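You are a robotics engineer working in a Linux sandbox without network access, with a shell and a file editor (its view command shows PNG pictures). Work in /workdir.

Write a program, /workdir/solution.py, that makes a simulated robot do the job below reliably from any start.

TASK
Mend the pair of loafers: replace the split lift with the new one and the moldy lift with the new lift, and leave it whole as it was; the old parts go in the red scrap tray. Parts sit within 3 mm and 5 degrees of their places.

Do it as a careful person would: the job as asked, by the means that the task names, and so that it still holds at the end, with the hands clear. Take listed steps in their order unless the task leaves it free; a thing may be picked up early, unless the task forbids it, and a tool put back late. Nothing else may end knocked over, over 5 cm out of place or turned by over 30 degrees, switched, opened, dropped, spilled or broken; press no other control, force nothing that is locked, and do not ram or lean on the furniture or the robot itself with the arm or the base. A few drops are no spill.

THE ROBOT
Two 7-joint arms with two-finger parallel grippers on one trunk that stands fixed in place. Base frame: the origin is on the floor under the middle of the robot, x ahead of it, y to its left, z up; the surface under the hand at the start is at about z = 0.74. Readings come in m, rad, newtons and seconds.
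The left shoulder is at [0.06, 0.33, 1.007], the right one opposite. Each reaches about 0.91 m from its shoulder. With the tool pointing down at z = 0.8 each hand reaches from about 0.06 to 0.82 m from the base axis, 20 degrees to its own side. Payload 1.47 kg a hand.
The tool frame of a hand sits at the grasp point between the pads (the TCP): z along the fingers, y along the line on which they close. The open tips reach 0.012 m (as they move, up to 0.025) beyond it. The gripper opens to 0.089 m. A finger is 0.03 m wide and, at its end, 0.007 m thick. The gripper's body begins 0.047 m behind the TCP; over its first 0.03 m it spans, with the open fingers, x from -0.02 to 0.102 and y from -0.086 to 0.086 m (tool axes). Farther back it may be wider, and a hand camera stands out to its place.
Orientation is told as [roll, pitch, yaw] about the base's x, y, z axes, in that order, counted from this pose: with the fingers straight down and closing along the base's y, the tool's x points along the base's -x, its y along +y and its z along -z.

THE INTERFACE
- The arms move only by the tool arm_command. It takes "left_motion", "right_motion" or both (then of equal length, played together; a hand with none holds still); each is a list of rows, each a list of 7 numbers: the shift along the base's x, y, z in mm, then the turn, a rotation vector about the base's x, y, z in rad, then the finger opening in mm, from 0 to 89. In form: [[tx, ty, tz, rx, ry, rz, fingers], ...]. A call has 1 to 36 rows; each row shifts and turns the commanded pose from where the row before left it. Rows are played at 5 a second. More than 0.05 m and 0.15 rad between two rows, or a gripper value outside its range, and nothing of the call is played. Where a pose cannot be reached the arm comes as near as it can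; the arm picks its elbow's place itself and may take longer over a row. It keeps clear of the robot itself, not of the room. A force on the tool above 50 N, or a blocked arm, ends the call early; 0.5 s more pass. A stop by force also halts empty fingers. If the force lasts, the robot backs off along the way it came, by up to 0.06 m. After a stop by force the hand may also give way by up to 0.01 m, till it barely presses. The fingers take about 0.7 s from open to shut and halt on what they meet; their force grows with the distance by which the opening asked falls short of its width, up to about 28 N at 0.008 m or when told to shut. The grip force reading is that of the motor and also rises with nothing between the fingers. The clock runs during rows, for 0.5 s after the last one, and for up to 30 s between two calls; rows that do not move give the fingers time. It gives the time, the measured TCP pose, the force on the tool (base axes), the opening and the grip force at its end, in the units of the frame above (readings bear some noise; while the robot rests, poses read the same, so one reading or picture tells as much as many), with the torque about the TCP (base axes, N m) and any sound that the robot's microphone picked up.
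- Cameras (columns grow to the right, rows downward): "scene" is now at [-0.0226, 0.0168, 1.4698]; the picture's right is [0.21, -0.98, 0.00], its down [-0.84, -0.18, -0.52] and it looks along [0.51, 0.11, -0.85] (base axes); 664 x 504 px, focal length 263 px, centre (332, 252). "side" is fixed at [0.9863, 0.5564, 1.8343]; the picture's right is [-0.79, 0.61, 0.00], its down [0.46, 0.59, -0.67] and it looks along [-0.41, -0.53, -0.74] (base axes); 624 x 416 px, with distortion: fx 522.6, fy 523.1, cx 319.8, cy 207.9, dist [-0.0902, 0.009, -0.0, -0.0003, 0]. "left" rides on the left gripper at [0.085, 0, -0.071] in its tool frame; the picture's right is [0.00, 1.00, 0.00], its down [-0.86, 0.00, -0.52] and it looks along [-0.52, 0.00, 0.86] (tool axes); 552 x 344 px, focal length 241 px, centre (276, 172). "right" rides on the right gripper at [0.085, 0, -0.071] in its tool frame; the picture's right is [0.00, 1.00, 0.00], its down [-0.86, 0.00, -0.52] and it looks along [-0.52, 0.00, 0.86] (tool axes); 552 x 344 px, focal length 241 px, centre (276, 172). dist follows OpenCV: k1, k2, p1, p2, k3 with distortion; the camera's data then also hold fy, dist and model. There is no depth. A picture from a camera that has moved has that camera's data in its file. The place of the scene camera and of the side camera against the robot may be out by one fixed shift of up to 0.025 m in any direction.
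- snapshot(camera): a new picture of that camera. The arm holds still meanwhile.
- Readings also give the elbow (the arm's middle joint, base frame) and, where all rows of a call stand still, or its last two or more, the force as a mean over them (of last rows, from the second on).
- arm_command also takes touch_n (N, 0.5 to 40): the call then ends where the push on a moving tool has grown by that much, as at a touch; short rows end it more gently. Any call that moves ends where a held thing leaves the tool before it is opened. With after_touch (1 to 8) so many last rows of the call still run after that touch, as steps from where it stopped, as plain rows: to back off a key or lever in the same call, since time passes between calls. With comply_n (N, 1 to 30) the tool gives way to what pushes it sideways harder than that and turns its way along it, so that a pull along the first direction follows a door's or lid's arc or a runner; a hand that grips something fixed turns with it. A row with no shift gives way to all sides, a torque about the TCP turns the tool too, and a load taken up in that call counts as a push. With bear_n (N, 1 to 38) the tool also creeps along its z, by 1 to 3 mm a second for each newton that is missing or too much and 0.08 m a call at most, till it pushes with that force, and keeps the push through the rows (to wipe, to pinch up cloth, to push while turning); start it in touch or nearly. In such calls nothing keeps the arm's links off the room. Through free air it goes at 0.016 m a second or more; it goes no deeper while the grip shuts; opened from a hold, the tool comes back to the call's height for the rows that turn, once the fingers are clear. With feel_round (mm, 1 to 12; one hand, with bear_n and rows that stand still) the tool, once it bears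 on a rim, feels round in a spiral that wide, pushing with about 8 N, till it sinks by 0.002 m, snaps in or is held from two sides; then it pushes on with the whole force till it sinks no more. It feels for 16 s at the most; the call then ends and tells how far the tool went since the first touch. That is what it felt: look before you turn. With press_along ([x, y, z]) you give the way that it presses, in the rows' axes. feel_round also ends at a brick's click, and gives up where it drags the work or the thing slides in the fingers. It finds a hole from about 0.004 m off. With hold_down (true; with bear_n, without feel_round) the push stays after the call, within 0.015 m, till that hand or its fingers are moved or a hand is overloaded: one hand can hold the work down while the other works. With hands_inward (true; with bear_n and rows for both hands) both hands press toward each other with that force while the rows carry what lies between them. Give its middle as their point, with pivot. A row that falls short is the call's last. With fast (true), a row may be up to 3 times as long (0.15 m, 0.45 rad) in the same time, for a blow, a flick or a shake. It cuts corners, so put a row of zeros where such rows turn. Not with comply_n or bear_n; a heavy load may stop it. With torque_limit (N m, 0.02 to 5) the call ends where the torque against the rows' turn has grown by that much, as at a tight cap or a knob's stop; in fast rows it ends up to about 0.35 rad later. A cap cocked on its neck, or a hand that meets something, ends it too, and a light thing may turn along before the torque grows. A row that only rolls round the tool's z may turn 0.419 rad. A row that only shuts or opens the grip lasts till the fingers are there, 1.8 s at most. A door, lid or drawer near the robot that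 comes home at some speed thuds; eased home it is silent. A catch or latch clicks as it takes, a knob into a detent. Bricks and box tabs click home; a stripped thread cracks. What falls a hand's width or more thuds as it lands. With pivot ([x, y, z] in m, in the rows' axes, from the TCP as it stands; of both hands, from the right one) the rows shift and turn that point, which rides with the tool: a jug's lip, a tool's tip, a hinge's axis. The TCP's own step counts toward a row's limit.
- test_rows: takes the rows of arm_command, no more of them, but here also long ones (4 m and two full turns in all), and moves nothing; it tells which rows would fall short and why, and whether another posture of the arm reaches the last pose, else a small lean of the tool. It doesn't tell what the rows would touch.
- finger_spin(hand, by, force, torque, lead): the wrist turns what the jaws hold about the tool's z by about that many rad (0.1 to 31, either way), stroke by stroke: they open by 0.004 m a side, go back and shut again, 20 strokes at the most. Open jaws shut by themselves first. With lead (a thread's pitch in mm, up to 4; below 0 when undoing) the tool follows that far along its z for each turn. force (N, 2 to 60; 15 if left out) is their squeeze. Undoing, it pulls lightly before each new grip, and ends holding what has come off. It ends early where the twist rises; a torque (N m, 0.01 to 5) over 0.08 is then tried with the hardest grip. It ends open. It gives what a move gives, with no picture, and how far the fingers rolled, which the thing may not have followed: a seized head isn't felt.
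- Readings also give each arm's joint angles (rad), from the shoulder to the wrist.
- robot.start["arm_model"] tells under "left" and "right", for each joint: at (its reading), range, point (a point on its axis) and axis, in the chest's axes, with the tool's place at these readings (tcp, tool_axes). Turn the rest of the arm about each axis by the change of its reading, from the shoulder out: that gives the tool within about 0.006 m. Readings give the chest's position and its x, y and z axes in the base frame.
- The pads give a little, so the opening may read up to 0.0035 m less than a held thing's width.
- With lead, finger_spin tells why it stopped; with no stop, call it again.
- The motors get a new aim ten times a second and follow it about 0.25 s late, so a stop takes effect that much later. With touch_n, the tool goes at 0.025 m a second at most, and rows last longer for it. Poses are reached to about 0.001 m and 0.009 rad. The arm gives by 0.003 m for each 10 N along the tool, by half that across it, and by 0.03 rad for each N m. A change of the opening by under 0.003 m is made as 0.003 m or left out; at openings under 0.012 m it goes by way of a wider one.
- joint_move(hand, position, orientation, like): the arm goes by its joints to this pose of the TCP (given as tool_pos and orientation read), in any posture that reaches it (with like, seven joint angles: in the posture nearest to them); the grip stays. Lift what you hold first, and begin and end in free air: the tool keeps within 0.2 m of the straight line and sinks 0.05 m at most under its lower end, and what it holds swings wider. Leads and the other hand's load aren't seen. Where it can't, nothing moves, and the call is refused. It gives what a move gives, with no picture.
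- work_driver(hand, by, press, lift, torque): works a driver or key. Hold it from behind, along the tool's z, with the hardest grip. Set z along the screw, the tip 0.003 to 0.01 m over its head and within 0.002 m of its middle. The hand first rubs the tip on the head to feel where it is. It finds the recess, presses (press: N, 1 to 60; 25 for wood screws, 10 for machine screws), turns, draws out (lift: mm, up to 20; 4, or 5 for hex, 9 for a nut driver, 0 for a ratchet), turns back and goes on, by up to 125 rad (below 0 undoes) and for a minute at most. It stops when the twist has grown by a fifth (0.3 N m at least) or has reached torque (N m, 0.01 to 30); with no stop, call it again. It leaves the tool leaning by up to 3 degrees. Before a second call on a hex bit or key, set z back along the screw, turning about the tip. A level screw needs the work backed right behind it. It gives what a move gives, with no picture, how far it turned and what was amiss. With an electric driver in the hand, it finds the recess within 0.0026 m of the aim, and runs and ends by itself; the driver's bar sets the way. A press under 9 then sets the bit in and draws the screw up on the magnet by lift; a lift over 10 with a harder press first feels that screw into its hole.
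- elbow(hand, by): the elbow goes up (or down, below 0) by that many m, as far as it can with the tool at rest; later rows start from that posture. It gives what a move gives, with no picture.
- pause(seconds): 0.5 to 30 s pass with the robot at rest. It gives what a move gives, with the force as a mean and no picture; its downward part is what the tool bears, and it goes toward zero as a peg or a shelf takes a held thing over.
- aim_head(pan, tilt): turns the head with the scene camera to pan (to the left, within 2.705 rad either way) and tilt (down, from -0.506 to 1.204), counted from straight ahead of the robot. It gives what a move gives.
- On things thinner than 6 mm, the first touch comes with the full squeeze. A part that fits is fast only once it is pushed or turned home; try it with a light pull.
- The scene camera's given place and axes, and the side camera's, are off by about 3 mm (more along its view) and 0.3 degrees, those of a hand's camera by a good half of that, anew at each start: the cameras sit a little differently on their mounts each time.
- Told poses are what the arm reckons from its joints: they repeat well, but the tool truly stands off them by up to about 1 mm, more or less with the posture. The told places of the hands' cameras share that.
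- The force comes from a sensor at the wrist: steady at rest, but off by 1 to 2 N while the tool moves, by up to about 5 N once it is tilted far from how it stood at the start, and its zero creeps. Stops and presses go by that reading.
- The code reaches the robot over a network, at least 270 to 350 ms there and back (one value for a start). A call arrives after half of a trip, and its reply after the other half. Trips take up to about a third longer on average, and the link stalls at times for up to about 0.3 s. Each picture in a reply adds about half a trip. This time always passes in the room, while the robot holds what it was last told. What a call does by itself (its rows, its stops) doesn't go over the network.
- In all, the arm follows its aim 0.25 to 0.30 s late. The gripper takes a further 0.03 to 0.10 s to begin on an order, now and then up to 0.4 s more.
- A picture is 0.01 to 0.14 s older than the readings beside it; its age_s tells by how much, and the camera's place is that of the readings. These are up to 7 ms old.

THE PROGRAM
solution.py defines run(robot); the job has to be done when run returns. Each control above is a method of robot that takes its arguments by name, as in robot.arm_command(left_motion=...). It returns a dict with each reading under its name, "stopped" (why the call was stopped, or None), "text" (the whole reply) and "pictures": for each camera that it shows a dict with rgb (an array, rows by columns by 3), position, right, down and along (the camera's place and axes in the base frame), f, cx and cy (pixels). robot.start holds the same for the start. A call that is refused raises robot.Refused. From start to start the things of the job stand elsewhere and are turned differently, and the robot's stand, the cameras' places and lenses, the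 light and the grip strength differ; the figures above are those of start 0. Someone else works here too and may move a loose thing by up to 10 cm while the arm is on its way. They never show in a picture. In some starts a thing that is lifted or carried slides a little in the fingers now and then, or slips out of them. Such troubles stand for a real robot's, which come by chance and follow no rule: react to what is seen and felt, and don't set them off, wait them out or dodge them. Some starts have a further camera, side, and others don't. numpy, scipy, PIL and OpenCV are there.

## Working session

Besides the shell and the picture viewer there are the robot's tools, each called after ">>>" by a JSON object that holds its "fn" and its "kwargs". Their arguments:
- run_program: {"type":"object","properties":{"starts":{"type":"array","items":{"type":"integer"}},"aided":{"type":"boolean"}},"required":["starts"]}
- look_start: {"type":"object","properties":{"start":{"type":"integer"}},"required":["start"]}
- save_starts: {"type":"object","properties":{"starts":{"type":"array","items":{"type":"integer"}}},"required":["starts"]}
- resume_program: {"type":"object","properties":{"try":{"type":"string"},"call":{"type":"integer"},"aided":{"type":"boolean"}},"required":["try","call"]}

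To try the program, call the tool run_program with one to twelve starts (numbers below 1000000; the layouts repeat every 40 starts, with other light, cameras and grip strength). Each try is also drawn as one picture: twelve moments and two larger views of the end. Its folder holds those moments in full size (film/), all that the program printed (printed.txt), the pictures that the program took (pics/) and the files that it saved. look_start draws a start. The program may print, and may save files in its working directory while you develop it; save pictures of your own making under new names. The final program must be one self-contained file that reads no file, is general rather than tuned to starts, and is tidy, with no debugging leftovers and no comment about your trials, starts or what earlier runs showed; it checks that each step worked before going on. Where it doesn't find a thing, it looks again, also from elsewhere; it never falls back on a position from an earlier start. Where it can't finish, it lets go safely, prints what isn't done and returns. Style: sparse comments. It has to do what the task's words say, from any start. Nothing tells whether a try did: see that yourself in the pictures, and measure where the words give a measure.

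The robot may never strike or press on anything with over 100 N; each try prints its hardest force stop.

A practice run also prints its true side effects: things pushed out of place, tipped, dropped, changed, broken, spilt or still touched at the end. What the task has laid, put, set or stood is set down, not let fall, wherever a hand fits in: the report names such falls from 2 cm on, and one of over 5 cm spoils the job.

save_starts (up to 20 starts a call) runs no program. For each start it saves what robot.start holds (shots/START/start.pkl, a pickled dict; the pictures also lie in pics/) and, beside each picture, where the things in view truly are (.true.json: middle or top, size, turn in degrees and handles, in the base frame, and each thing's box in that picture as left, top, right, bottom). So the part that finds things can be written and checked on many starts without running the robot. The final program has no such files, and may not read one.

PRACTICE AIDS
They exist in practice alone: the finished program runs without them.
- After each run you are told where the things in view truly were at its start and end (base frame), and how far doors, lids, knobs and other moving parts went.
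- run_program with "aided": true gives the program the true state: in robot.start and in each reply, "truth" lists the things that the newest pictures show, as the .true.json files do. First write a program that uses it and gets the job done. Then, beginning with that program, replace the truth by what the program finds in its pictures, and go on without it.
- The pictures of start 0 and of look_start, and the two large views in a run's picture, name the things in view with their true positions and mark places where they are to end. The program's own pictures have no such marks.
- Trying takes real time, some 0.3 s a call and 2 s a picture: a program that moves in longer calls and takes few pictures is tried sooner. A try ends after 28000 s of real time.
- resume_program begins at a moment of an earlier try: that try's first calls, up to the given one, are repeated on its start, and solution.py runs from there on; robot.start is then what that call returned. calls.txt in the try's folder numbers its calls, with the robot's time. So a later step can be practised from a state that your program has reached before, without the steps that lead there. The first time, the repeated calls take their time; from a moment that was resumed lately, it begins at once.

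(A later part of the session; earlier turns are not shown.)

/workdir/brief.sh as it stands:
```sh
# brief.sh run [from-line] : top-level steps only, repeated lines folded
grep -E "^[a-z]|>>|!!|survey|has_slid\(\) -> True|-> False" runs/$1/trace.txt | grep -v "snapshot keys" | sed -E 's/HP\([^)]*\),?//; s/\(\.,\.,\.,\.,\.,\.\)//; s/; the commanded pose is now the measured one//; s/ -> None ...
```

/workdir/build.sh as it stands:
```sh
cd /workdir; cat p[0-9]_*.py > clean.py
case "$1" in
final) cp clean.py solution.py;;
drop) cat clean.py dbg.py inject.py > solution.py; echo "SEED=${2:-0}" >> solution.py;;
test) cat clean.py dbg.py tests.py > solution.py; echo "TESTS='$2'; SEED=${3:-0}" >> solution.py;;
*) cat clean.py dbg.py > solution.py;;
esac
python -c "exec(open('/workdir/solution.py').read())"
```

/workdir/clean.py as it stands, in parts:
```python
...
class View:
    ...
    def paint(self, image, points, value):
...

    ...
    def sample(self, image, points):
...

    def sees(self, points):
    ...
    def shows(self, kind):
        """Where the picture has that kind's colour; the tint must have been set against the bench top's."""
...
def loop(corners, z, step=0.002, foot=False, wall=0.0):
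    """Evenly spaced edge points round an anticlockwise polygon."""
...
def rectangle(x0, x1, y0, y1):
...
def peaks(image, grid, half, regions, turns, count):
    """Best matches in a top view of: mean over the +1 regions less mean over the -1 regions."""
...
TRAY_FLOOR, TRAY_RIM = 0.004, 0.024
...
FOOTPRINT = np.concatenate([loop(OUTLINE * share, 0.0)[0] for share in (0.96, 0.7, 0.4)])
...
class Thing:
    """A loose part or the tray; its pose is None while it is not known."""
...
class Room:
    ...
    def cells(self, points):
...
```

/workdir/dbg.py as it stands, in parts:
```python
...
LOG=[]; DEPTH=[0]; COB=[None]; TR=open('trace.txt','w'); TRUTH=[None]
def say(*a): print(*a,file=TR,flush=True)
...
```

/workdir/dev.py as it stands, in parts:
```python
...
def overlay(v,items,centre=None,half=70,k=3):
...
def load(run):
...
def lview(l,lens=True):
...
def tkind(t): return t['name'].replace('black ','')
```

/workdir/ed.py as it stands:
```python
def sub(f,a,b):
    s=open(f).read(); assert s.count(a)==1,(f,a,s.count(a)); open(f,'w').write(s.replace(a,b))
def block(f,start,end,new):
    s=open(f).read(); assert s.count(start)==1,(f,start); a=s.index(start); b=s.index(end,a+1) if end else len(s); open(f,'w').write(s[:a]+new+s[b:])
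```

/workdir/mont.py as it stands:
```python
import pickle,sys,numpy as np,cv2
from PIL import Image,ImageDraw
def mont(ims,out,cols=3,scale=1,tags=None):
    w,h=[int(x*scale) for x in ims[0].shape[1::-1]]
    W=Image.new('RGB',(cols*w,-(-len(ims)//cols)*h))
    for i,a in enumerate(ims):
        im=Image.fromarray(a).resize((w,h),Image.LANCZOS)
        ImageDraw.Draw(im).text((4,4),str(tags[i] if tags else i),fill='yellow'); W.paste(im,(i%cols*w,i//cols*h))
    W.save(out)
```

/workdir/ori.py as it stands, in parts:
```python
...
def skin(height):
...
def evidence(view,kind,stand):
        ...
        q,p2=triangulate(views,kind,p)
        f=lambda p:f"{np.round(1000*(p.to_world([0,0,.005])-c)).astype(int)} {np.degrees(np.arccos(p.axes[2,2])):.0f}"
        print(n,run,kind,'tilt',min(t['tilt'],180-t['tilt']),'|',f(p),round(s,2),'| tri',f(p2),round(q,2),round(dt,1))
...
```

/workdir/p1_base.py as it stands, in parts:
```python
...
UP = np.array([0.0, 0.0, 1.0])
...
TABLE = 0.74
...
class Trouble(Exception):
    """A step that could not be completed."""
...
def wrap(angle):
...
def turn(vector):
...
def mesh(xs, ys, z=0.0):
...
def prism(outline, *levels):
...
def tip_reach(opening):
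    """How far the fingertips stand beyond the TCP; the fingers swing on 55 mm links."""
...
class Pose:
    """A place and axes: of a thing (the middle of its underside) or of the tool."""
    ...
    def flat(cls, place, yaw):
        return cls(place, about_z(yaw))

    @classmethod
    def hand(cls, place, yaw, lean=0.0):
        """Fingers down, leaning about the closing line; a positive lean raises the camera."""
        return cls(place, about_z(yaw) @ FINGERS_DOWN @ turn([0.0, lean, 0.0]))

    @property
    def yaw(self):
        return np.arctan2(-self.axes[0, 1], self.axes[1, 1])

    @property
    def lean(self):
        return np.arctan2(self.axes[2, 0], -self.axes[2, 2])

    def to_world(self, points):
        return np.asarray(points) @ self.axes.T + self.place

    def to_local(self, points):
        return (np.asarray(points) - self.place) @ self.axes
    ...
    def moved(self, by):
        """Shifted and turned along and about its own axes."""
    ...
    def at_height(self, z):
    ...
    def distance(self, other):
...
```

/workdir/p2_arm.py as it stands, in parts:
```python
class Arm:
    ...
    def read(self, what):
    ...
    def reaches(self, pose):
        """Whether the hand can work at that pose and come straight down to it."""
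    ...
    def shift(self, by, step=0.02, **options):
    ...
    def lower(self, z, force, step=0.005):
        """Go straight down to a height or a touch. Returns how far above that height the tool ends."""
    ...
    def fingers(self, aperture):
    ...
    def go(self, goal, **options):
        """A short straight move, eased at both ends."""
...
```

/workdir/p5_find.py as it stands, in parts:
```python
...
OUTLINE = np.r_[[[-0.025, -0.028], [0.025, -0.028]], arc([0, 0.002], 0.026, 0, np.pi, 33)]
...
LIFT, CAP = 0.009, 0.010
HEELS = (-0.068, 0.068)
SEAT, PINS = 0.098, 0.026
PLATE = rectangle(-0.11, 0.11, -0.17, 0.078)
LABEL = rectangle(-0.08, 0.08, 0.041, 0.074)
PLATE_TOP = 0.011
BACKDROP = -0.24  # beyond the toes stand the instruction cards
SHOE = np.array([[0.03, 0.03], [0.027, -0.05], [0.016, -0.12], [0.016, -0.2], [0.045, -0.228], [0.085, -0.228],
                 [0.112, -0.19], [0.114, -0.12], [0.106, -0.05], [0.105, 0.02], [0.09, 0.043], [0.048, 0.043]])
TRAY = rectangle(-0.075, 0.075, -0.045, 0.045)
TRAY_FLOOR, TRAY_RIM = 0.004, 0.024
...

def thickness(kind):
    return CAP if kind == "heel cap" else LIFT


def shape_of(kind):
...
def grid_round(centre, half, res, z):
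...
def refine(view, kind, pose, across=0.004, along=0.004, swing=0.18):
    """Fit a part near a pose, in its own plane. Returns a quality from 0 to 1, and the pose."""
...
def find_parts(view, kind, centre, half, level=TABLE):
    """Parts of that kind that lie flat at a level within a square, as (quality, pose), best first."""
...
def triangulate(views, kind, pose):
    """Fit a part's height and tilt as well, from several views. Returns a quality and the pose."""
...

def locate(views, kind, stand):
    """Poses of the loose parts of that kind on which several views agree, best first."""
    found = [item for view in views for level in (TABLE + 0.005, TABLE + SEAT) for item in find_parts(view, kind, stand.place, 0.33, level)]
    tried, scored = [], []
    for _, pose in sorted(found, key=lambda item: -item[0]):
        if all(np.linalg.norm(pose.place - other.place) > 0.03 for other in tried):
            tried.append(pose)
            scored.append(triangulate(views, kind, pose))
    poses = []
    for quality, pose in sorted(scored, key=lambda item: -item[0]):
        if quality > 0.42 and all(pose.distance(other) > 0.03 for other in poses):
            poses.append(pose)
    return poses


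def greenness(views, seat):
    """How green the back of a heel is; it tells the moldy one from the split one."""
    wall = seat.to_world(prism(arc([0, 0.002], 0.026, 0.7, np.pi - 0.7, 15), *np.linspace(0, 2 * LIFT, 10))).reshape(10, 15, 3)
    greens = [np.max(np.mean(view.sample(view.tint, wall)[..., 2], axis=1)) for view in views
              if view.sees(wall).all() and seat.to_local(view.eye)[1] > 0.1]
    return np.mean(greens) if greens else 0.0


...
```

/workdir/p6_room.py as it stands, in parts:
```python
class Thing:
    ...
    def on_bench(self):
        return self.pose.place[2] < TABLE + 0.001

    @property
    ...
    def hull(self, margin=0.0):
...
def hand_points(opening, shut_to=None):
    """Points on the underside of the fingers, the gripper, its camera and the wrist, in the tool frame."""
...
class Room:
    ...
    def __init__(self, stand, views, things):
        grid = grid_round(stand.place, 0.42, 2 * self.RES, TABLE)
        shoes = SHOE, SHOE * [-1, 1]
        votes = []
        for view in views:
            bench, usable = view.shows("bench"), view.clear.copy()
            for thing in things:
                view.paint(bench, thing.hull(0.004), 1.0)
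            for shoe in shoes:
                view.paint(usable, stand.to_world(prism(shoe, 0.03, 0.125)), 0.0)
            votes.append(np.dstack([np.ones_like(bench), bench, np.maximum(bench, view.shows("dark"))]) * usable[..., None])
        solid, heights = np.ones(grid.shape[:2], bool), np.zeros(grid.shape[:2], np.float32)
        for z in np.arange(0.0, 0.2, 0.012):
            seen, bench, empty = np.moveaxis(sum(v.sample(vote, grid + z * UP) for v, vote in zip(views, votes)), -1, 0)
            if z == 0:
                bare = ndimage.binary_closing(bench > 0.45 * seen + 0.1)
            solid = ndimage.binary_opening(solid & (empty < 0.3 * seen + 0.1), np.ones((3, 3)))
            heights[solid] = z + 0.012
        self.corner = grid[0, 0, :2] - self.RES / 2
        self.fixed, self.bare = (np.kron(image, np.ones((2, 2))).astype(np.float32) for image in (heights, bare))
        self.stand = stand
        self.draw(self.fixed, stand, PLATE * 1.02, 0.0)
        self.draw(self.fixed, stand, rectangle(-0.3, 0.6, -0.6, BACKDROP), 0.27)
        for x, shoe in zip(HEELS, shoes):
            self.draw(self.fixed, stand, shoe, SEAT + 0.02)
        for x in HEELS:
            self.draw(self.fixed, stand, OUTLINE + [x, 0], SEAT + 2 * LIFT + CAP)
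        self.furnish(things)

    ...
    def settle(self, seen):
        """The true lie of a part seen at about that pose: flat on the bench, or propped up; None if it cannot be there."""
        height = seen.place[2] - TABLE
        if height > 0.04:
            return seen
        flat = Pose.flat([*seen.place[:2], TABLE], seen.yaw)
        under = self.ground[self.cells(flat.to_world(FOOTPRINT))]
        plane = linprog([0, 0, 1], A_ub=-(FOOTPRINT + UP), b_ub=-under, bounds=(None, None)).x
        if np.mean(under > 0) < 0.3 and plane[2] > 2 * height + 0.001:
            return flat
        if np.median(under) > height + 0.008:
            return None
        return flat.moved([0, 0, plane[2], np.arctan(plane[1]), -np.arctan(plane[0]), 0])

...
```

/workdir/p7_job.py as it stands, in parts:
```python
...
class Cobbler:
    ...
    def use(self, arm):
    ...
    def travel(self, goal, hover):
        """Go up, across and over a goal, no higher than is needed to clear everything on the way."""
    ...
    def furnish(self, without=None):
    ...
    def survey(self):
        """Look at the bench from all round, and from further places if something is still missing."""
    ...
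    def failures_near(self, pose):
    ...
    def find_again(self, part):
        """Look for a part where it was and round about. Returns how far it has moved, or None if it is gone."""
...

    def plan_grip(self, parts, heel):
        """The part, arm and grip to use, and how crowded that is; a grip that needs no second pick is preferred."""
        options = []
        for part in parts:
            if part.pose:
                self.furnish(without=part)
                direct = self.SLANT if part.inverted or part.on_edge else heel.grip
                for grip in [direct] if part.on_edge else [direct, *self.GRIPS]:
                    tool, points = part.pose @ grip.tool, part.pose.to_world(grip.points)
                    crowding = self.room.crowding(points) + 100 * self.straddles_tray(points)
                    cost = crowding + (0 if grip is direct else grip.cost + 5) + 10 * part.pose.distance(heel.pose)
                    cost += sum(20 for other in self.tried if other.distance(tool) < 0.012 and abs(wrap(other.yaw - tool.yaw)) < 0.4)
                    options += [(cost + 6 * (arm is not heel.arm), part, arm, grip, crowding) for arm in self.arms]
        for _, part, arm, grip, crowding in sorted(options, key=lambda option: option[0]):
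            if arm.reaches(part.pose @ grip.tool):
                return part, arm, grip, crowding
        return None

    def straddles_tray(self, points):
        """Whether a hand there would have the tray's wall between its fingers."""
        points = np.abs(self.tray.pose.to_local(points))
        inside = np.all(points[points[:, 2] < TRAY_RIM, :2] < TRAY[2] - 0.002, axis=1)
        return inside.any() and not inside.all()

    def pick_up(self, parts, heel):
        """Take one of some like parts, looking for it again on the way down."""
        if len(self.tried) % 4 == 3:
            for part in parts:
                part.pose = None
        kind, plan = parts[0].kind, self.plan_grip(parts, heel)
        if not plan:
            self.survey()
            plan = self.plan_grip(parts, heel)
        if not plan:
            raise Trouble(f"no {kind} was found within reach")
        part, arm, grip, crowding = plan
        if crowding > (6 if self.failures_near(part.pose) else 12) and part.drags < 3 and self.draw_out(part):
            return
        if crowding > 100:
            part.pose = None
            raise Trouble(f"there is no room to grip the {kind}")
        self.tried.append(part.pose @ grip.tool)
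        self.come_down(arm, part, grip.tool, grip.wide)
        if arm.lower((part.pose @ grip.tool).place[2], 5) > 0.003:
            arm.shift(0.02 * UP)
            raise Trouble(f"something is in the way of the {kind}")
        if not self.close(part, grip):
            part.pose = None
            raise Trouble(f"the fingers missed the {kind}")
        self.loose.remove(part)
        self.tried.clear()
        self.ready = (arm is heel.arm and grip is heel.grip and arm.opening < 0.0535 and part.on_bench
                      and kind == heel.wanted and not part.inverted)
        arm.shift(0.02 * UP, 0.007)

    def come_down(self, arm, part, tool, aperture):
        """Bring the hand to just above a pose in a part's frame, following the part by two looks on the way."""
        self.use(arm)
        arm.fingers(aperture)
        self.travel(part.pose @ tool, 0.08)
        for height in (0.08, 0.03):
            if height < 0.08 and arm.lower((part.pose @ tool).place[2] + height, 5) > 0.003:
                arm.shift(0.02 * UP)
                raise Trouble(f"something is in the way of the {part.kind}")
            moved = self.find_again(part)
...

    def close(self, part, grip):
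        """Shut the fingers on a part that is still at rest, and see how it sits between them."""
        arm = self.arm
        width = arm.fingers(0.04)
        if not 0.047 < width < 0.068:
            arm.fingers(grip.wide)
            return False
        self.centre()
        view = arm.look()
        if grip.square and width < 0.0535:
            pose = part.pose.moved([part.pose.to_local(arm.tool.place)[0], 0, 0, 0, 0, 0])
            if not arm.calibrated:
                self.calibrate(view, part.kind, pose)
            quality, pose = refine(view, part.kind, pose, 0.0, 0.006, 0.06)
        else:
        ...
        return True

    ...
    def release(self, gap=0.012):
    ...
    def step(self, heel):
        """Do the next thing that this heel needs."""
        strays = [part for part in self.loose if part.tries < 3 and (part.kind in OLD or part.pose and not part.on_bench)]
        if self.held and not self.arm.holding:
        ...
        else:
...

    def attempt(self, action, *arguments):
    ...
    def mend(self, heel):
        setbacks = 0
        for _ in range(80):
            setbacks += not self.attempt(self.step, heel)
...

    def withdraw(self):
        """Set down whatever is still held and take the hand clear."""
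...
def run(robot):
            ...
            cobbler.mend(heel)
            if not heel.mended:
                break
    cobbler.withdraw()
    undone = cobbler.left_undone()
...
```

```bash
cd /workdir && python - <<'E'
from ed import *
block('p5_find.py','def locate(','def greenness','''def evidence(view, kind, stand):
    """From +1 where the picture has that kind's colour to -1 where it has not; 0 where it cannot tell."""
    image, most = 2 * view.shows(kind) - view.clear, np.ones_like(view.clear)
    if kind == "heel cap":
        view.paint(most, stand.to_world(prism(PLATE * 1.02, 0.0, PLATE_TOP)), 0.0)
        view.paint(most, stand.to_world(prism(LABEL, PLATE_TOP)), 1.0)
    image = np.minimum(image, most)
    for shoe in SHOES:
        view.paint(image, stand.to_world(prism(shoe, 0.03, 0.125)), 0.0)
    return cv2.GaussianBlur(image, (0, 0), 1.0)


def orient(views, images, centre):
    """The pose, at any angle, in which a part near that point best covers the evidence in all views."""
    random = np.random.default_rng(0)
    places, spins = random.normal(centre, 0.009, (5000, 3)), Rotation.random(5000, random_state=0).as_matrix()
    for spread in 0.8 ** np.arange(11):
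        points = SKIN @ spins.transpose(0, 2, 1) + places[:, None]
        score = -200 * len(views) * np.maximum(0, TABLE - 0.004 - points[..., 2].min(axis=1))
        for view, image in zip(views, images):
            sights = (view.eye - places) / np.linalg.norm(view.eye - places, axis=1, keepdims=True)
            facing = np.maximum(0, np.einsum("mi,mij->mj", sights, spins) @ SKIN_AREAS.T)
            score += np.sum(view.sample(image, points) * facing, axis=1)
        kept = np.argsort(-score)[:150].repeat(8)
        best = Pose(places[kept[0]], spins[kept[0]])
        places = random.normal(places[kept], 0.005 * spread)
        spins = turn(random.normal(0, 0.25 * spread, (len(kept), 3))) @ spins[kept]
    return best.moved([0, 0, 0, 0, np.pi * (best.axes[2, 2] < 0), 0]).moved([0, 0, -LIFT / 2, 0, 0, 0])


def locate(views, kind, stand):
    """Poses of the loose parts of that kind on which several views agree, best first."""
    found = [item for view in views for level in (TABLE + 0.005, TABLE + SEAT) for item in find_parts(view, kind, stand.place, 0.33, level)]
    guesses = distinct(found)
    scored = [triangulate(views, kind, pose) for pose in guesses]
    images, grid = [evidence(view, kind, stand) for view in views], grid_round(stand.place, 0.36, 0.004, TABLE + 0.018)
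    votes = sum(view.sample(image, grid) for view, image in zip(views, images)) / (1 + sum(view.sees(grid) for view in views))
    for _, blob in peaks(np.maximum(votes, 0), grid, 0.05, ((OUTLINE * 1.7, -1), (OUTLINE * 0.8, 1)), [0.0], 5):
        quality, pose = triangulate(views, kind, orient(views, images, blob.place))
        scored.append((quality - 0.02, pose))
    return distinct([item for item in scored if item[0] > 0.42])


def distinct(scored):
    """The poses of (quality, pose) pairs, best first, without those that repeat a better one."""
    poses = []
    for _, pose in sorted(scored, key=lambda item: -item[0]):
        if all(np.linalg.norm(pose.place - other.place) > 0.03 for other in poses):
            poses.append(pose)
    return poses


''')
sub('p5_find.py','''TRAY = rectangle(-0.075''','''SHOES = SHOE, SHOE * [-1, 1]
TRAY = rectangle(-0.075''')
sub('p5_find.py','''def thickness(kind):''','''def skin():
    """Points on a part's faces and wall, about its middle, and the outward area that each stands for, in face areas."""
    face = mesh(np.linspace(-0.022, 0.022, 7), np.linspace(-0.0245, 0.0245, 8)).reshape(-1, 3)
    face = face[np.hypot(face[:, 0], np.maximum(face[:, 1] - 0.002, 0)) < 0.025]
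    rim, tangents = loop(OUTLINE, 0.0, 0.007)[:2]
    upward = np.tile(UP / len(face), (len(face), 1))
    return np.r_[face + LIFT / 2 * UP, face - LIFT / 2 * UP, rim], np.r_[upward, -upward, 0.025 * np.cross(tangents, UP)]


SKIN, SKIN_AREAS = skin()


def thickness(kind):''')
sub('p6_room.py','''        shoes = SHOE, SHOE * [-1, 1]
''','')
s=open('p6_room.py').read().replace('in shoes:','in SHOES:').replace('zip(HEELS, shoes)','zip(HEELS, SHOES)'); open('p6_room.py','w').write(s)
E
cat > t.py <<'E'
from dev import *
C=pickle.load(open('awk.pkl','rb')); ims=[]
for n,(run,g,t,ls) in enumerate(C):
    for l in ls: l['T']=Pose(*l['tool'])
    views=[lview(l) for l in ls]; stand=Pose(*ls[0]['stand']); kind=tkind(t); c=np.array(t['centre'])
    t0=time.process_time(); ps=locate(views,kind,stand); dt=time.process_time()-t0
    p=min(ps,key=lambda p:np.linalg.norm(p.place-c),default=None)
    th=[np.array(u['centre']) for l in ls for u in l['things'] if tkind(u)==kind]
    false=[np.round(1000*stand.to_local(q.place)).astype(int).tolist() for q in ps if min(np.linalg.norm((q.place-u)[:2]) for u in th)>.02]
    f=lambda p:f"{np.round(1000*(p.to_world([0,0,.005])-c)).astype(int)} {np.degrees(np.arccos(p.axes[2,2])):.0f}"
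    print(n,kind,'tilt',min(t['tilt'],180-t['tilt']),'|',p and f(p),p and ps.index(p),'false',false,round(dt,1))
    v=min([v for v in views if v.sees(c[None])[0]],key=lambda v:np.linalg.norm(v.eye-c))
    ims.append(overlay(v,[(shape_of(kind),p)] if p else [],c,half=30,k=3))
cv2.imwrite('v/a.png',np.vstack([np.hstack(ims[k:k+7]) for k in (0,7,14)])[...,::-1])
E
time python t.py
```

```text
0 split lift tilt 11 | [122 128   8] 8 1 false [[-72, -1, 98], [-144, 153, 6]] 10.0
1 moldy lift tilt 11 | [-1 -3  5] 20 0 false [] 9.4
2 heel cap tilt 16 | [ 3  0 -1] 15 0 false [] 10.9
3 new lift tilt 18 | [0 1 2] 15 1 false [] 11.8
4 moldy lift tilt 14 | [-1 -3  2] 17 0 false [] 4.7
5 split lift tilt 11 | [0 0 7] 0 1 false [[68, 1, 91]] 10.6
6 heel cap tilt 32 | [  0   3 -10] 12 0 false [] 10.2
7 heel cap tilt 57 | [118 -41  83] 1 0 false [] 12.0
8 heel cap tilt 14 | [-1  0 -1] 12 0 false [[-32, 10, 18], [-128, -260, 39]] 12.4
9 heel cap tilt 17 | [-1  0  0] 17 0 false [] 11.2
10 heel cap tilt 35 | [ 1  1 -2] 35 0 false [] 12.4
11 brown lift tilt 13 | [ 1 -1  1] 15 0 false [] 8.9
12 split lift tilt 20 | [ 2 -1  0] 5 1 false [[132, 181, 3], [68, 1, 92]] 11.2
13 heel cap tilt 17 | [ 0  3 -2] 12 0 false [[58, -269, 20]] 12.6
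14 brown lift tilt 19 | [0 1 0] 20 0 false [] 6.8
15 split lift tilt 22 | [1 2 2] 22 1 false [[180, 68, 1], [67, 3, 91], [-68, 2, 117]] 12.0
16 new lift tilt 14 | [-2 -4  3] 14 0 false [] 9.8
17 heel cap tilt 90 | [-2  3  0] 92 0 false [] 11.1
18 heel cap tilt 90 | [0 0 1] 91 0 false [] 11.2
19 heel cap tilt 24 | [2 0 0] 23 0 false [[52, -220, 38]] 11.4
20 heel cap tilt 38 | [-1  0  1] 38 0 false [] 11.9
real	3m17.785s
user	3m39.194s
sys	0m5.300s
```

```bash
cd /workdir && cat > t.py <<'E'
from dev import *
C=pickle.load(open('awk.pkl','rb')); ims=[]
for n in (0,5,6,7,12,13):
    run,g,t,ls=C[n]
    for l in ls: l['T']=Pose(*l['tool'])
    views=[lview(l) for l in ls]; stand=Pose(*ls[0]['stand']); kind=tkind(t); c=np.array(t['centre'])
    f=lambda p:f"{np.round(1000*(p.to_world([0,0,.005])-c)).astype(int)} {np.degrees(np.arccos(p.axes[2,2])):.0f}"
    images, grid = [evidence(view, kind, stand) for view in views], grid_round(stand.place, 0.36, 0.004, TABLE + 0.018)
    votes = sum(view.sample(image, grid) for view, image in zip(views, images)) / (1 + sum(view.sees(grid) for view in views))
    print(n,kind,t['tilt'])
    for s, blob in peaks(np.maximum(votes, 0), grid, 0.05, ((OUTLINE * 1.7, -1), (OUTLINE * 0.8, 1)), [0.0], 5):
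        o=orient(views, images, blob.place); q,p=triangulate(views,kind,o)
        print('   ',round(s,2),f(blob),'|',f(o),'|',f(p),round(q,2))
    vs=sorted([v for v in views if v.sees(c[None])[0]],key=lambda v:np.linalg.norm(v.eye-c))
    ims.append(np.vstack([overlay(v,[],c,half=34,k=3) for v in vs[:2]]))
cv2.imwrite('v/a.png',np.hstack(ims)[...,::-1])
E
time python t.py
```

```text
0 split lift 11
    0.53 [  10 -362   21] 0 | [   9 -388   16] 34 | [  12 -383   14] 27 0.33
    0.44 [ 482 -266   21] 0 | [ 477 -256   23] 3 | [ 481 -247   23] 3 0.16
    0.15 [606 318  21] 0 | [607 306  28] 75 | [607 306  28] 75 0.0
    0.15 [346  30  21] 0 | [354  14  21] 83 | [354  14  21] 83 0.0
    0.13 [ 354 -306   21] 0 | [ 360 -303   43] 90 | [ 363 -305   28] 90 0.28
5 split lift 11
    0.67 [ 1 -1 13] 0 | [ 1 -1  3] 11 | [0 0 4] 10 0.56
    0.46 [-315 -449   13] 0 | [-304 -465    4] 39 | [-304 -465    4] 39 0.0
    0.43 [-271 -449   13] 0 | [-303 -466    3] 37 | [-313 -466    4] 37 0.15
    0.32 [ 121 -397   13] 0 | [ 112 -382   17] 22 | [ 115 -376   26] 22 0.17
    0.3 [-183 -385   13] 0 | [-175 -394   12] 69 | [-171 -412  -16] 69 0.34
6 heel cap 32
    0.51 [2 4 5] 0 | [-57  -1  -2] 27 | [-57  -1  -2] 27 0.0
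    0.41 [-150 -404    5] 0 | [-162 -378    5] 38 | [-162 -378    5] 38 0.0
    0.4 [534 172   5] 0 | [490 179  -3] 30 | [490 179  -3] 30 0.0
    0.4 [-146 -348    5] 0 | [-147 -301   -6] 30 | [-147 -301   -6] 30 0.0
    0.34 [-146  240    5] 0 | [-85 227  -8] 27 | [-85 227  -8] 27 0.0
7 heel cap 57
    0.38 [-246 -376  -15] 0 | [-259 -348  -21] 39 | [-259 -348  -21] 39 0.0
    0.31 [-254 -308  -15] 0 | [-257 -258  -27] 25 | [-257 -258  -27] 25 0.0
    0.3 [ 54 232 -15] 0 | [ 61 234 -27] 24 | [ 61 234 -27] 24 0.0
    0.3 [390 232 -15] 0 | [332 232 -29] 19 | [332 232 -29] 19 0.0
    0.3 [102 232 -15] 0 | [ 63 233 -26] 24 | [ 63 233 -26] 24 0.0
12 split lift 160
    0.6 [-1  1  9] 0 | [ 1 -2  1] 13 | [2 1 4] 11 0.63
    0.52 [-177 -423    9] 0 | [-178 -440    0] 37 | [-178 -440    0] 37 0.0
    0.36 [ 215 -363    9] 0 | [ 201 -361   -3] 17 | [ 213 -345   17] 14 0.19
    0.31 [211  93   9] 0 | [211  94  11] 79 | [216  94  -9] 73 0.31
    0.22 [171 -35   9] 0 | [170 -48   7] 67 | [174 -56  -2] 67 0.16
13 heel cap 163
    0.69 [-2  6 11] 0 | [-1  2 -6] 3 | [ 0  3 -2] 12 0.93
    0.37 [214 186  11] 0 | [157 178  17] 54 | [157 178  17] 54 0.0
    0.35 [-426 -422   11] 0 | [-435 -389    4] 37 | [-435 -389    4] 37 0.0
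    0.33 [214 246  11] 0 | [197 196   3] 24 | [197 196   3] 24 0.0
    0.31 [-430 -358   11] 0 | [-432 -307    2] 33 | [-432 -307    2] 33 0.0
real	0m24.294s
user	0m31.775s
sys	0m1.333s
```

```bash
cd /workdir && python - <<'E'
from ed import *
sub('p5_find.py','''        score = -200 * len(views) * np.maximum(0, TABLE - 0.004 - points[..., 2].min(axis=1))
''','''        sunk, strayed = TABLE - 0.004 - points[..., 2].min(axis=1), np.linalg.norm(places - centre, axis=1) - 0.02
        score = -100 * len(views) * (np.maximum(0, sunk) + np.maximum(0, strayed))
''')
sub('p5_find.py','''    for _, blob in peaks(np.maximum(votes, 0), grid,''','''    votes = np.maximum(votes, 0) * (stand.to_local(grid)[..., 1] > BACKDROP)
    for _, blob in peaks(votes, grid,''')
E
cat > t.py <<'E'
from dev import *
C=pickle.load(open('awk.pkl','rb')); ims=[]
for n in (6,7,8,13,17,18,19):
    run,g,t,ls=C[n]
    for l in ls: l['T']=Pose(*l['tool'])
    views=[lview(l) for l in ls]; stand=Pose(*ls[0]['stand']); kind=tkind(t); c=np.array(t['centre'])
    t0=time.process_time(); ps=locate(views,kind,stand); dt=time.process_time()-t0
    p=min(ps,key=lambda p:np.linalg.norm(p.place-c),default=None)
    th=[np.array(u['centre']) for l in ls for u in l['things'] if tkind(u)==kind]
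    false=[np.round(1000*stand.to_local(q.place)).astype(int).tolist() for q in ps if min(np.linalg.norm((q.place-u)[:2]) for u in th)>.02]
    f=lambda p:f"{np.round(1000*(p.to_world([0,0,.005])-c)).astype(int)} {np.degrees(np.arccos(p.axes[2,2])):.0f}"
    print(n,kind,'tilt',min(t['tilt'],180-t['tilt']),'|',p and f(p),p and ps.index(p),'false',false,round(dt,1))
    vs=sorted([v for v in views if v.sees(c[None])[0]],key=lambda v:np.linalg.norm(v.eye-c))
    ims.append(np.vstack([overlay(v,[(shape_of(kind),p)] if p else [],c,half=30,k=3) for v in vs[:2]]))
cv2.imwrite('v/a.png',np.hstack(ims)[...,::-1])
E
time python t.py
```

```text
6 heel cap tilt 32 | [0 0 0] 35 0 false [] 10.8
7 heel cap tilt 57 | [118 -41  83] 1 0 false [] 12.2
8 heel cap tilt 14 | [-1  0 -1] 12 0 false [[-32, 10, 18]] 12.1
13 heel cap tilt 17 | [-1  3 -5] 2 0 false [[58, -269, 20]] 12.4
17 heel cap tilt 90 | [-2  3 -2] 92 0 false [] 10.9
18 heel cap tilt 90 | [-1  0  1] 91 0 false [] 11.5
19 heel cap tilt 24 | [2 0 0] 23 0 false [[52, -220, 38]] 12.0
real	1m13.505s
user	1m20.155s
sys	0m2.915s
```

View /workdir/v/a.png

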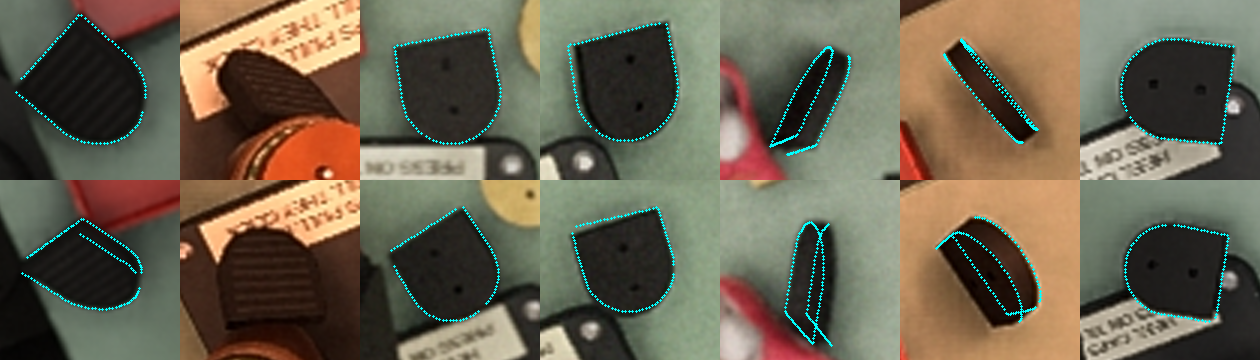

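```bash
cd /workdir && for a in "11 pic10[5-6]" "27 pic(6[1-2]|7[01])" "14 pic(21|22|23|24|33|34|6[5-8])" "1 pic(40|41|49|50)"; do set -- $a; echo "== $1"; grep -E "$2\]" runs/021_start$1/trace.txt | grep -vE "survey\(|lower" | sed -E 's/HP\([^)]*\),?//' | cut -c1-190 | head -14; done
```

```text
== 11
  refine(heel cap,P(0.5891,0.0552,0.7400;171.2),0.0050,0.0050) -> (0.5328,P(0.5899,0.0521,0.7400;174.8))  [t704 pic105]
 find_again(heel cap@P(0.5899,0.0521,0.7400;174.8)) -> 0.0062  [t704 pic105]
  refine(heel cap,P(0.5899,0.0521,0.7400;174.8),0.0050,0.0050) -> (0.3203,P(0.5892,0.0506,0.7400;171.6))  [t708 pic106]
 find_again(heel cap@None) -> None  [t708 pic106]
pick_up !! Trouble the heel cap is not where it was [t708 pic106]
 plan_grip((heel cap@None),) -> None  [t708 pic106]
== 27
  refine(heel cap,P(0.5319,0.0447,0.7493;63.6),0.0050,0.0050) -> (0.5090,P(0.5305,0.0456,0.7489;62.7))  [t433 pic61]
 find_again(heel cap@P(0.5305,0.0456,0.7489;62.7)) -> 0.0025  [t433 pic61]
  refine(heel cap,P(0.5305,0.0456,0.7489;62.7),0.0050,0.0050) -> (0.2615,P(0.5322,0.0429,0.7500;65.2))  [t438 pic62]
 find_again(heel cap@None) -> None  [t438 pic62]
pick_up !! Trouble the heel cap is not where it was [t438 pic62]
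 plan_grip((heel cap@None),) -> None  [t438 pic62]
  refine(heel cap,P(0.5319,0.0449,0.7491;63.7),0.0050,0.0050) -> (0.3308,P(0.5306,0.0455,0.7489;55.9))  [t483 pic70]
 find_again(heel cap@P(0.5306,0.0455,0.7489;55.9)) -> 0.0086  [t483 pic70]
  refine(heel cap,P(0.5306,0.0455,0.7489;55.9),0.0050,0.0050) -> (0.3156,P(0.5298,0.0446,0.7492;53.9))  [t488 pic71]
 find_again(heel cap@None) -> None  [t488 pic71]
pick_up !! Trouble the heel cap is not where it was [t488 pic71]
 plan_grip((heel cap@None),) -> None  [t488 pic71]
== 14
  refine(brown lift,P(0.4281,0.0517,0.7587;16.4),0.0050,0.0050) -> (0.4159,P(0.4244,0.0530,0.7587;23.7))  [t145 pic21]
 find_again(brown lift@P(0.4244,0.0530,0.7587;23.7)) -> 0.0102  [t145 pic21]
  refine(brown lift,P(0.4244,0.0530,0.7587;23.7),0.0050,0.0050) -> (0.3415,P(0.4230,0.0503,0.7581;30.5))  [t150 pic22]
 find_again(brown lift@P(0.4230,0.0503,0.7581;30.5)) -> 0.0090  [t150 pic22]
 close(brown lift@P(0.4230,0.0503,0.7581;30.5),G(-90,-0.20)) -> False  [t159 pic22]
pick_up !! Trouble the fingers missed the brown lift [t159 pic22]
 kind_of_lift(P(0.5278,-0.0379,0.8380;-0.3)) -> split lift  [t166 pic23]
  refine(split lift,P(0.5279,-0.0379,0.8380;-0.3),0.0000,0.0060,0.0600) -> (0.5492,P(0.5279,-0.0376,0.8380;0.1))  [t172 pic24]
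 close(split lift@P(0.5278,-0.0379,0.8380;-0.3),G(-90,0.00)) -> True  [t172 pic24]
take_off() -> None  [t175 pic24]
 plan_place(.,.,0.0000,0.0050) -> P(0.4468,0.1197,0.7440;-15.8)  [t175 pic24]
scrap !! Trouble a part slipped out of the left hand [t184 pic24]
   refine(brown lift,P(0.4307,0.0537,0.7587;23.4),0.0050,0.0050) -> (0.3664,P(0.4313,0.0565,0.7593;28.2))  [t236 pic33]
  find_again(brown lift@P(0.4289,0.0501,0.7400;24.8)) -> 0.0149  [t236 pic33]
== 1
  refine(heel cap,P(0.7679,-0.1449,0.7400;13.3),0.0050,0.0050) -> (0.1881,P(0.7670,-0.1471,0.7400;9.1))  [t304 pic40]
 find_again(heel cap@None) -> None  [t304 pic40]
pick_up !! Trouble the heel cap is not where it was [t304 pic40]
 plan_grip((heel cap@None),) -> None  [t304 pic40]
```

```bash
cd /workdir && python - <<'E'
from ed import *
sub('p5_find.py','''            sights = (view.eye - places) / np.linalg.norm(view.eye - places, axis=1, keepdims=True)
''','''            sights = 0.35 * (view.eye - places) / np.sum((view.eye - places) ** 2, axis=1, keepdims=True)
''')
E
cat > t.py <<'E'
from dev import *
C=pickle.load(open('awk.pkl','rb')); ims=[]
for n,(run,g,t,ls) in enumerate(C):
    L=load(run); c=np.array(t['centre']); kind=tkind(t)
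    close=[l for l in L[g[-1]:g[-1]+14] if l['tag']=='find_again' and np.linalg.norm((l['T'].place-c)[:2])<.03 and any(np.allclose(u['centre'],c,atol=.002) for u in l['things'])][:2]
    if not close: continue
    views=[lview(L[i]) for i in g]; stand=Pose(*ls[0]['stand'])
    f=lambda p:f"{np.round(1000*(p.to_world([0,0,.005])-c)).astype(int)} {np.degrees(np.arccos(p.axes[2,2])):.0f}"
    out=f"{n} {kind} tilt {min(t['tilt'],180-t['tilt'])}"
    for l in close:
        v=lview(l); views.append(v)
        o=orient(views,[evidence(u,kind,stand) for u in views],c+[.002,.002,-.005])
        q,p=triangulate(views,kind,o); q2,p2=refine(v,kind,p,.005,.005)
        out+=f" | {f(o)} > {f(p2)} {q2:.2f}"
    print(out)
E
time python t.py
```

```text
2 heel cap tilt 16 | [ 0 -2 -8] 7 > [ 3 -2 -1] 16 0.50 | [-1 -1 -7] 7 > [ 4 -2  0] 16 0.36
3 new lift tilt 18 | [0 3 3] 19 > [0 1 2] 17 0.72 | [0 3 3] 20 > [1 2 1] 17 0.77
4 moldy lift tilt 14 | [-2 -3  3] 23 > [ 0 -1  6] 24 0.55 | [-2 -3  3] 21 > [ 1 -3  7] 24 0.36
5 split lift tilt 11 | [ 1 -1  3] 12 > [0 1 4] 11 0.62 | [ 1 -1  2] 9 > [0 2 5] 10 0.51
8 heel cap tilt 14 | [-2  0 -2] 12 > [ 0  0 -1] 12 0.68 | [-1  1  0] 19 > [1 0 0] 13 0.63
9 heel cap tilt 17 | [-2  0 -1] 22 > [0 0 1] 17 0.76 | [-2  1  2] 22 > [1 0 1] 17 0.62
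10 heel cap tilt 35 | [-1  1 -5] 34 > [-2  1 -4] 35 0.45 | [-1  0 -5] 33 > [-1 -2 -2] 35 0.52
11 brown lift tilt 13 | [0 0 3] 23 > [ 0 -2  2] 15 0.79 | [-1  0  2] 20 > [-1 -2  2] 15 0.72
12 split lift tilt 20 | [ 2 -4  4] 7 > [ 1 -1  4] 11 0.36 | [ 2 -6  7] 8 > [ 0 -8  1] 11 0.35
13 heel cap tilt 17 | [ 0  2 -7] 7 > [ 0  1 -3] 12 0.46 | [ 0  1 -7] 7 > [ 1  1 -2] 13 0.57
14 brown lift tilt 19 | [-1  0  2] 19 > [-1  2  1] 18 0.76 | [-2  0  1] 22 > [-1  2  1] 19 0.62
15 split lift tilt 22 | [-1  0  1] 32 > [1 2 6] 26 0.63 | [ 2 -2 -2] 33 > [1 1 4] 26 0.44
16 new lift tilt 14 | [-1 -3  6] 10 > [ 0 -3  3] 14 0.55 | [-1 -3  6] 8 > [ 0 -3  3] 13 0.71
17 heel cap tilt 90 | [ 0  3 -2] 87 > [-1  0  6] 89 0.24 | [0 3 5] 89 > [-1  1  5] 93 0.51
19 heel cap tilt 24 | [ 2  1 -3] 21 > [ 0  2 -1] 23 0.51 | [ 1  1 -4] 24 > [ 2 -1  1] 23 0.24
real	0m44.301s
user	0m51.166s
sys	0m2.007s
```

```bash
cd /workdir && W=200 sh brief.sh 021_start1 | tail -22; cat runs/021_start1/printed.txt | tail -5
```

```text
pick_up((moldy lift@P(0.4345,-0.0164,0.7440;64.4)),)  [t994 pic134]
scrap()  [t1014 pic136]
pick_up((new lift@P(0.5404,-0.0804,0.7400;-152.3)),)  [t1031 pic139]
park()  [t1034 pic140]
park()  [t1051 pic141]
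pick_up((new lift@P(0.3231,-0.1262,0.7400;-165.1)),)  [t1071 pic144]
 has_slid() -> False  [t1079 pic145]
put_on()  [t1087 pic146]
pick_up((brown lift@P(0.3311,-0.2867,0.7400;75.0)),)  [t1113 pic149]
 has_slid() -> False  [t1123 pic150]
put_on()  [t1131 pic151]
pick_up((heel cap@P(0.3445,-0.1991,0.7400;102.9)),)  [t1156 pic154]
park()  [t1171 pic155]
pick_up((heel cap@P(0.3235,-0.1190,0.7400;165.4)),)  [t1195 pic158]
park()  [t1210 pic159]
pick_up((heel cap@P(0.3239,-0.1455,0.7677;74.9)),)  [t1231 pic162]
park()  [t1247 pic163]
pick_up((heel cap@P(0.3237,-0.1187,0.7400;-15.8)),)  [t1271 pic166]
 has_slid() -> False  [t1276 pic167]
put_on()  [t1284 pic168]
   >> 1293.7 snap None P(0.4431,-0.1894,0.8901;-90.0) 0.0 [-3.5  4.3 14.8] 
press()  [t1295 pic168]
Setback: the heel cap is not where it was.
Setback: a part slipped out of the right hand.
Setback: a part slipped out of the left hand.
Setback: a part slipped out of the left hand.
Both loafers are mended and the old lifts are in the tray.
```

```bash
cd /workdir && python - <<'E'
from ed import *
sub('p6_room.py','''        if height > 0.04:
            return seen
''','''        if height > 0.04 or seen.tilt > 0.22:
            return seen
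''')
sub('p1_base.py','''    def to_world(self, points):''','''    @property
    def tilt(self):
        return np.arccos(min(abs(self.axes[2, 2]), 1.0))

    def to_world(self, points):''')
sub('p6_room.py','''        return self.pose.place[2] < TABLE + 0.001
''','''        return self.pose.place[2] < TABLE + 0.001 and self.pose.tilt < 0.01
''')
block('p7_job.py','    def pick_up(self','    def close(self','''    def pick_up(self, parts, heel):
        """Take one of some like parts, or first draw it to where it can be taken."""
        if len(self.tried) % 4 == 3:
            for part in parts:
                part.pose = None
        if not any(part.pose for part in parts):
            self.survey()
        kind, parts = parts[0].kind, [part for part in parts if part.pose]
        if not parts:
            raise Trouble(f"no {kind} was found")
        part, arm, grip, crowding = self.plan_grip(parts, heel)
        if self.failures_near(part.pose):
            awkward = crowding > 6 or not part.on_bench or self.failures_near(part.pose) > 1
        else:
            awkward = crowding > 12 or part.pose.tilt > 0.45 and not part.on_edge
        if awkward and part.drags < 4 and self.draw_out(part):
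            return
        if crowding > 100:
            part.pose = None
            raise Trouble(f"the {kind} cannot be gripped where it lies")
        self.tried.append(part.pose @ grip.tool)
        self.come_down(arm, part, grip)
        if not self.close(part, grip):
            part.pose = None
            raise Trouble(f"the fingers missed the {kind}")
        self.loose.remove(part)
        self.tried.clear()
        self.ready = (arm is heel.arm and grip is heel.grip and arm.opening < 0.0535 and part.on_bench
                      and kind == heel.wanted and not part.inverted)
        arm.shift(0.02 * UP, 0.007)

    def come_down(self, arm, part, grip):
        """Bring the open fingers round a part, following it by two looks on the way."""
        self.use(arm)
        arm.fingers(grip.wide)
        self.travel(part.pose @ grip.tool, 0.08)
        for height in (0.03, 0.0):
            moved = self.find_again(part)
            if moved is None or moved > 0.012:
                raise Trouble(f"the {part.kind} is not where it was")
            goal = part.pose @ grip.tool
            arm.go(goal.at_height(arm.aim.place[2]))
            if arm.lower(goal.place[2] + height, 5) > 0.003:
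                arm.shift(0.02 * UP)
                raise Trouble(f"something is in the way of the {part.kind}")

    def way_out(self, part):
        """The short slide that gives the most room round a part, downhill if it is propped up."""
        middle, slope = part.pose.to_world(part.height / 2 * UP), part.pose.axes[:, 2]
        flat = Pose.flat([*middle[:2], max(part.hull()[:, 2].min(), TABLE + TRAY_FLOOR + 1e-4)], part.pose.yaw)
        steps = grid_round(np.zeros(2), 0.036, 0.004, 0.0).reshape(-1, 1, 3)
        costs = np.min([grip.cost + self.room.crowding(flat.to_world(grip.points) + steps) for grip in self.GRIPS[::5]], axis=0)
        costs += self.room.crowding(flat.to_world(FOOTPRINT + 0.002 * UP) + steps)
        rim = part.pose.to_world(loop(OUTLINE * 0.85, 0.006)[0])
        costs += sum(100 * (self.room.crowding(rim + share * steps) > max(12, self.room.crowding(rim))) for share in (0.5, 1.0))
        descent = steps[:, 0] @ slope
        costs += 60 * np.linalg.norm(steps[:, 0], axis=1) - 500 * (np.abs(descent) if part.pose.tilt > 1.4 else descent)
        return steps[np.argmin(costs), 0]

    def draw_out(self, part):
        """Slide a hemmed-in or tilted part under the shut fingertips till it lies free; False if there is no way to."""
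        self.furnish(without=part)
        step, ways = self.way_out(part), []
        top = part.pose.to_world(part.height / 2 * UP) + (part.height / 2 + 0.02 * np.sin(part.pose.tilt) ** 2) * UP
        for yaw in np.arange(12) * np.pi / 6:
            tool = Pose.hand(top + tip_reach(0.0) * UP, yaw)
            crowding = self.room.crowding(tool.to_world(hand_points(0.0)) + [[0 * step], [step]]).max()
            ways += [(crowding, arm, tool) for arm in self.arms if crowding < 12 and arm.reaches(tool)]
        if not ways or np.linalg.norm(step) < 0.006:
            return False
        _, arm, tool = min(ways, key=lambda way: way[0] + 2 * (way[1] is not self.arm))
        self.use(arm)
        arm.fingers(0.0)
        self.travel(tool, 0.05)
        part.drags, part.pose = part.drags + 1, None
        if -0.009 < arm.lower(tool.place[2] - 0.012, 3) - 0.012 < 0.025:
            arm.shift(step, 0.003, bear_n=4)
        arm.shift(0.04 * UP)
        self.survey()
        return True

''')
block('p7_job.py','    def plan_grip(self','    def straddles','''    def plan_grip(self, parts, heel):
        """The part, arm and grip to use, and how crowded that is; a grip that needs no second pick is preferred."""
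        options = []
        for part in parts:
            self.furnish(without=part)
            direct = self.SLANT if part.inverted or part.on_edge else heel.grip
            for grip in [direct] if part.on_edge else [direct, *self.GRIPS]:
                tool, points = part.pose @ grip.tool, part.pose.to_world(grip.points)
                crowding = self.room.crowding(points) + 100 * (self.straddles_tray(points) or points[:, 2].min() < TABLE - 0.002)
                cost = crowding + (0 if grip is direct else grip.cost + 5) + 10 * part.pose.distance(heel.pose)
                cost += 15 * abs(tool.axes[2, 1])
                cost += sum(20 for other in self.tried if other.distance(tool) < 0.012 and abs(wrap(other.yaw - tool.yaw)) < 0.4)
                options += [(cost + 6 * (arm is not heel.arm), part, arm, grip, crowding) for arm in self.arms]
        for _, part, arm, grip, crowding in sorted(options, key=lambda option: option[0]):
            if arm.reaches(part.pose @ grip.tool):
                return part, arm, grip, crowding
        return parts[0], None, None, np.inf

''')
sub('p7_job.py','part.tries < 3 and','part.tries < 6 and')
sub('p7_job.py','''        setbacks = 0
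''','''        setbacks, self.ready = 0, False
''')
sub('p7_job.py','''            if not heel.mended:
                break
''','')
E
sh build.sh; cat tests.py | head -50
```

```text
import random
FAKE=[False]
_sh=shows_holes
def shows_holes(view,pose):
    if pose.axes[2,1]>.9: FAKE[0]=False
    r=FAKE[0] or _sh(view,pose); say('    holes',r); return r
def _run(robot):
    rng=random.Random(int(1e6*abs(robot.start['left_tool_pos'][0]))+SEED)
    c=Cobbler(robot); c.find_heels(); heel=c.heels[rng.random()<.4]
    if 'flip' in TESTS:
        c.attempt(c.take_off,heel); heel.spoilt=False; FAKE[0]=True
        c.attempt(c.park,heel); c.mend(heel); print('cap back on:',heel.mended)
    if 'drag' in TESTS:
      for rep in range(2):
        for _ in range(4):
            if not c.held: c.attempt(c.pick_up,[p for p in c.loose if p.kind=='new lift'],heel)
        for _ in range(200):
            if rep==0: spot=c.tray.pose.moved([rng.choice([-1,1])*rng.uniform(.034,.043),rng.uniform(-.012,.012),.032,0,0,rng.uniform(0,6.28)])
            else: spot=c.tray.pose.moved([rng.uniform(-.06,.06),rng.choice([-1,1])*rng.uniform(.06,.076),.032,0,0,rng.uniform(0,6.28)])
            if (rep==0 or c.room.bare[c.room.cells(spot.place+1.4*(spot.place-c.tray.pose.place)*[1,1,0]/2)]>.5 or c.room.ground[c.room.cells(spot.place)]>0) and c.arm.reaches(spot@c.grip) and c.room.crowding(spot.to_world(c.grip.to_world(hand_points(.07))))<4: break
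        else: continue
        c.travel(spot@c.grip,.0); c.release(); part=Thing('new lift'); c.loose.append(part); c.held=None; c.survey(); say('DROPPED',_fmt(part), part.pose and c.tray.pose.to_local(part.pose.place))
        for _ in range(8):
            if not c.held: c.attempt(c.pick_up,[part],heel)
        print('got it:',bool(c.held),'drags',part.drags)
        for _ in range(3):
            if c.held: c.attempt(c.park,heel)
    c.withdraw()
```

```bash
cd /workdir && python - <<'E'
from ed import *
sub('p7_job.py','''if -0.009 < arm.lower(tool.place[2] - 0.012, 3) - 0.012 < 0.025:''','''if 0.004 < arm.lower(tool.place[2] - 0.012, 3) < 0.035:''')
sub('tests.py','''    c.withdraw()''','''    if 'prop' in TESTS:
        if rng.random()<.6: c.attempt(c.take_off,heel); heel.spoilt=False
        else: heel.missing=['new lift']; heel.spoilt=False; c.loose.pop(); c.survey(); c.loose=c.loose[:1]
        def fetch():
            for n in range(14):
                if c.held and c.arm.holding and (c.ready or n==0): return True
                c.attempt(c.step,heel)
            return False
        for rep in range(3):
            if not fetch(): break
            c.furnish(); spot=None
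            for _ in range(4000):
                p=c.stand.to_world([rng.uniform(-.24,.28),rng.uniform(-.05,.2),0]); cell=c.room.cells(p)
                if not 0<c.room.gaps[(1,*cell)]<.008 or c.room.tops[cell]>.07 or c.room.bare[c.room.cells(p+[[.05,0,0],[-.05,0,0],[0,.05,0],[0,-.05,0]])].sum()<1: continue
                s=Pose.flat(p+(c.room.tops[cell]+.02)*UP,rng.uniform(0,6.28))
                if c.arm.reaches(s@c.grip) and c.room.crowding(s.to_world(np.r_[FOOTPRINT,c.grip.to_world(hand_points(.07))]))<6: spot=s; break
            if not spot: break
            if not c.attempt(c.travel,spot@c.grip,.0): continue
            say('DROP',c.held.kind,0,np.round(c.stand.to_local(spot.place),3),'pic',len(LOG))
            c.release(); c.loose.append(Thing(c.held.kind)); c.held=None; c.ready=False; c.survey()
            ok=fetch(); print('got it:',ok)
            if not ok: break
    c.withdraw()''')
E
sh build.sh test prop 0; cat drops.py
```

```text
from dev import *
import re
for f in sorted(glob.glob(f'runs/{sys.argv[1]}_start*/trace.txt')):
    ls=open(f).read().splitlines(); L=load(f.split('/')[1]); S=Pose(*L[3]['stand']); ks=[k for k,s in enumerate(ls) if s.startswith('DROP') or 'Trouble a part slipped' in s and s[0]!=' ' and not any(x.startswith('DROP') for x in ls[max(0,k-6):k])]
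    for k in ks:
        i=int(re.search(r'pic ?(\d+)',ls[k]).group(1)); kind=L[min(i+1,len(L)-1)]['held'] or L[i]['held']; kind=kind[0] if kind else '?'
        before={tuple(np.round(t['centre'],2)) for l in L[:i] for t in l['things']}
        new=[t for l in L[i:i+9] for t in l['things'] if tkind(t)==kind and tuple(np.round(t['centre'],2)) not in before]
        t=new[-1] if new else None; ev=[]
        for s in ls[k+1:]:
            if s.startswith('DROP') or re.match(r'(park|scrap|put_on)\(',s): break
            if s[0]!=' ' and '!!' in s and 'slipped' not in s: ev.append(s.split('Trouble')[-1].split('[')[0].replace(kind,'').replace('the ','').strip()[:22])
        else: ev.append('END')
        print(f[5:-10].replace('start',''),'real' if not ls[k].startswith('DROP') else '',kind,'pic',i,t and np.round(1000*S.to_local(t['centre'])).astype(int),t and round(1000*np.diff(t['foot_top_z'])[0]),'; '.join(ev[:5]+ev[5:][-1:]))
```

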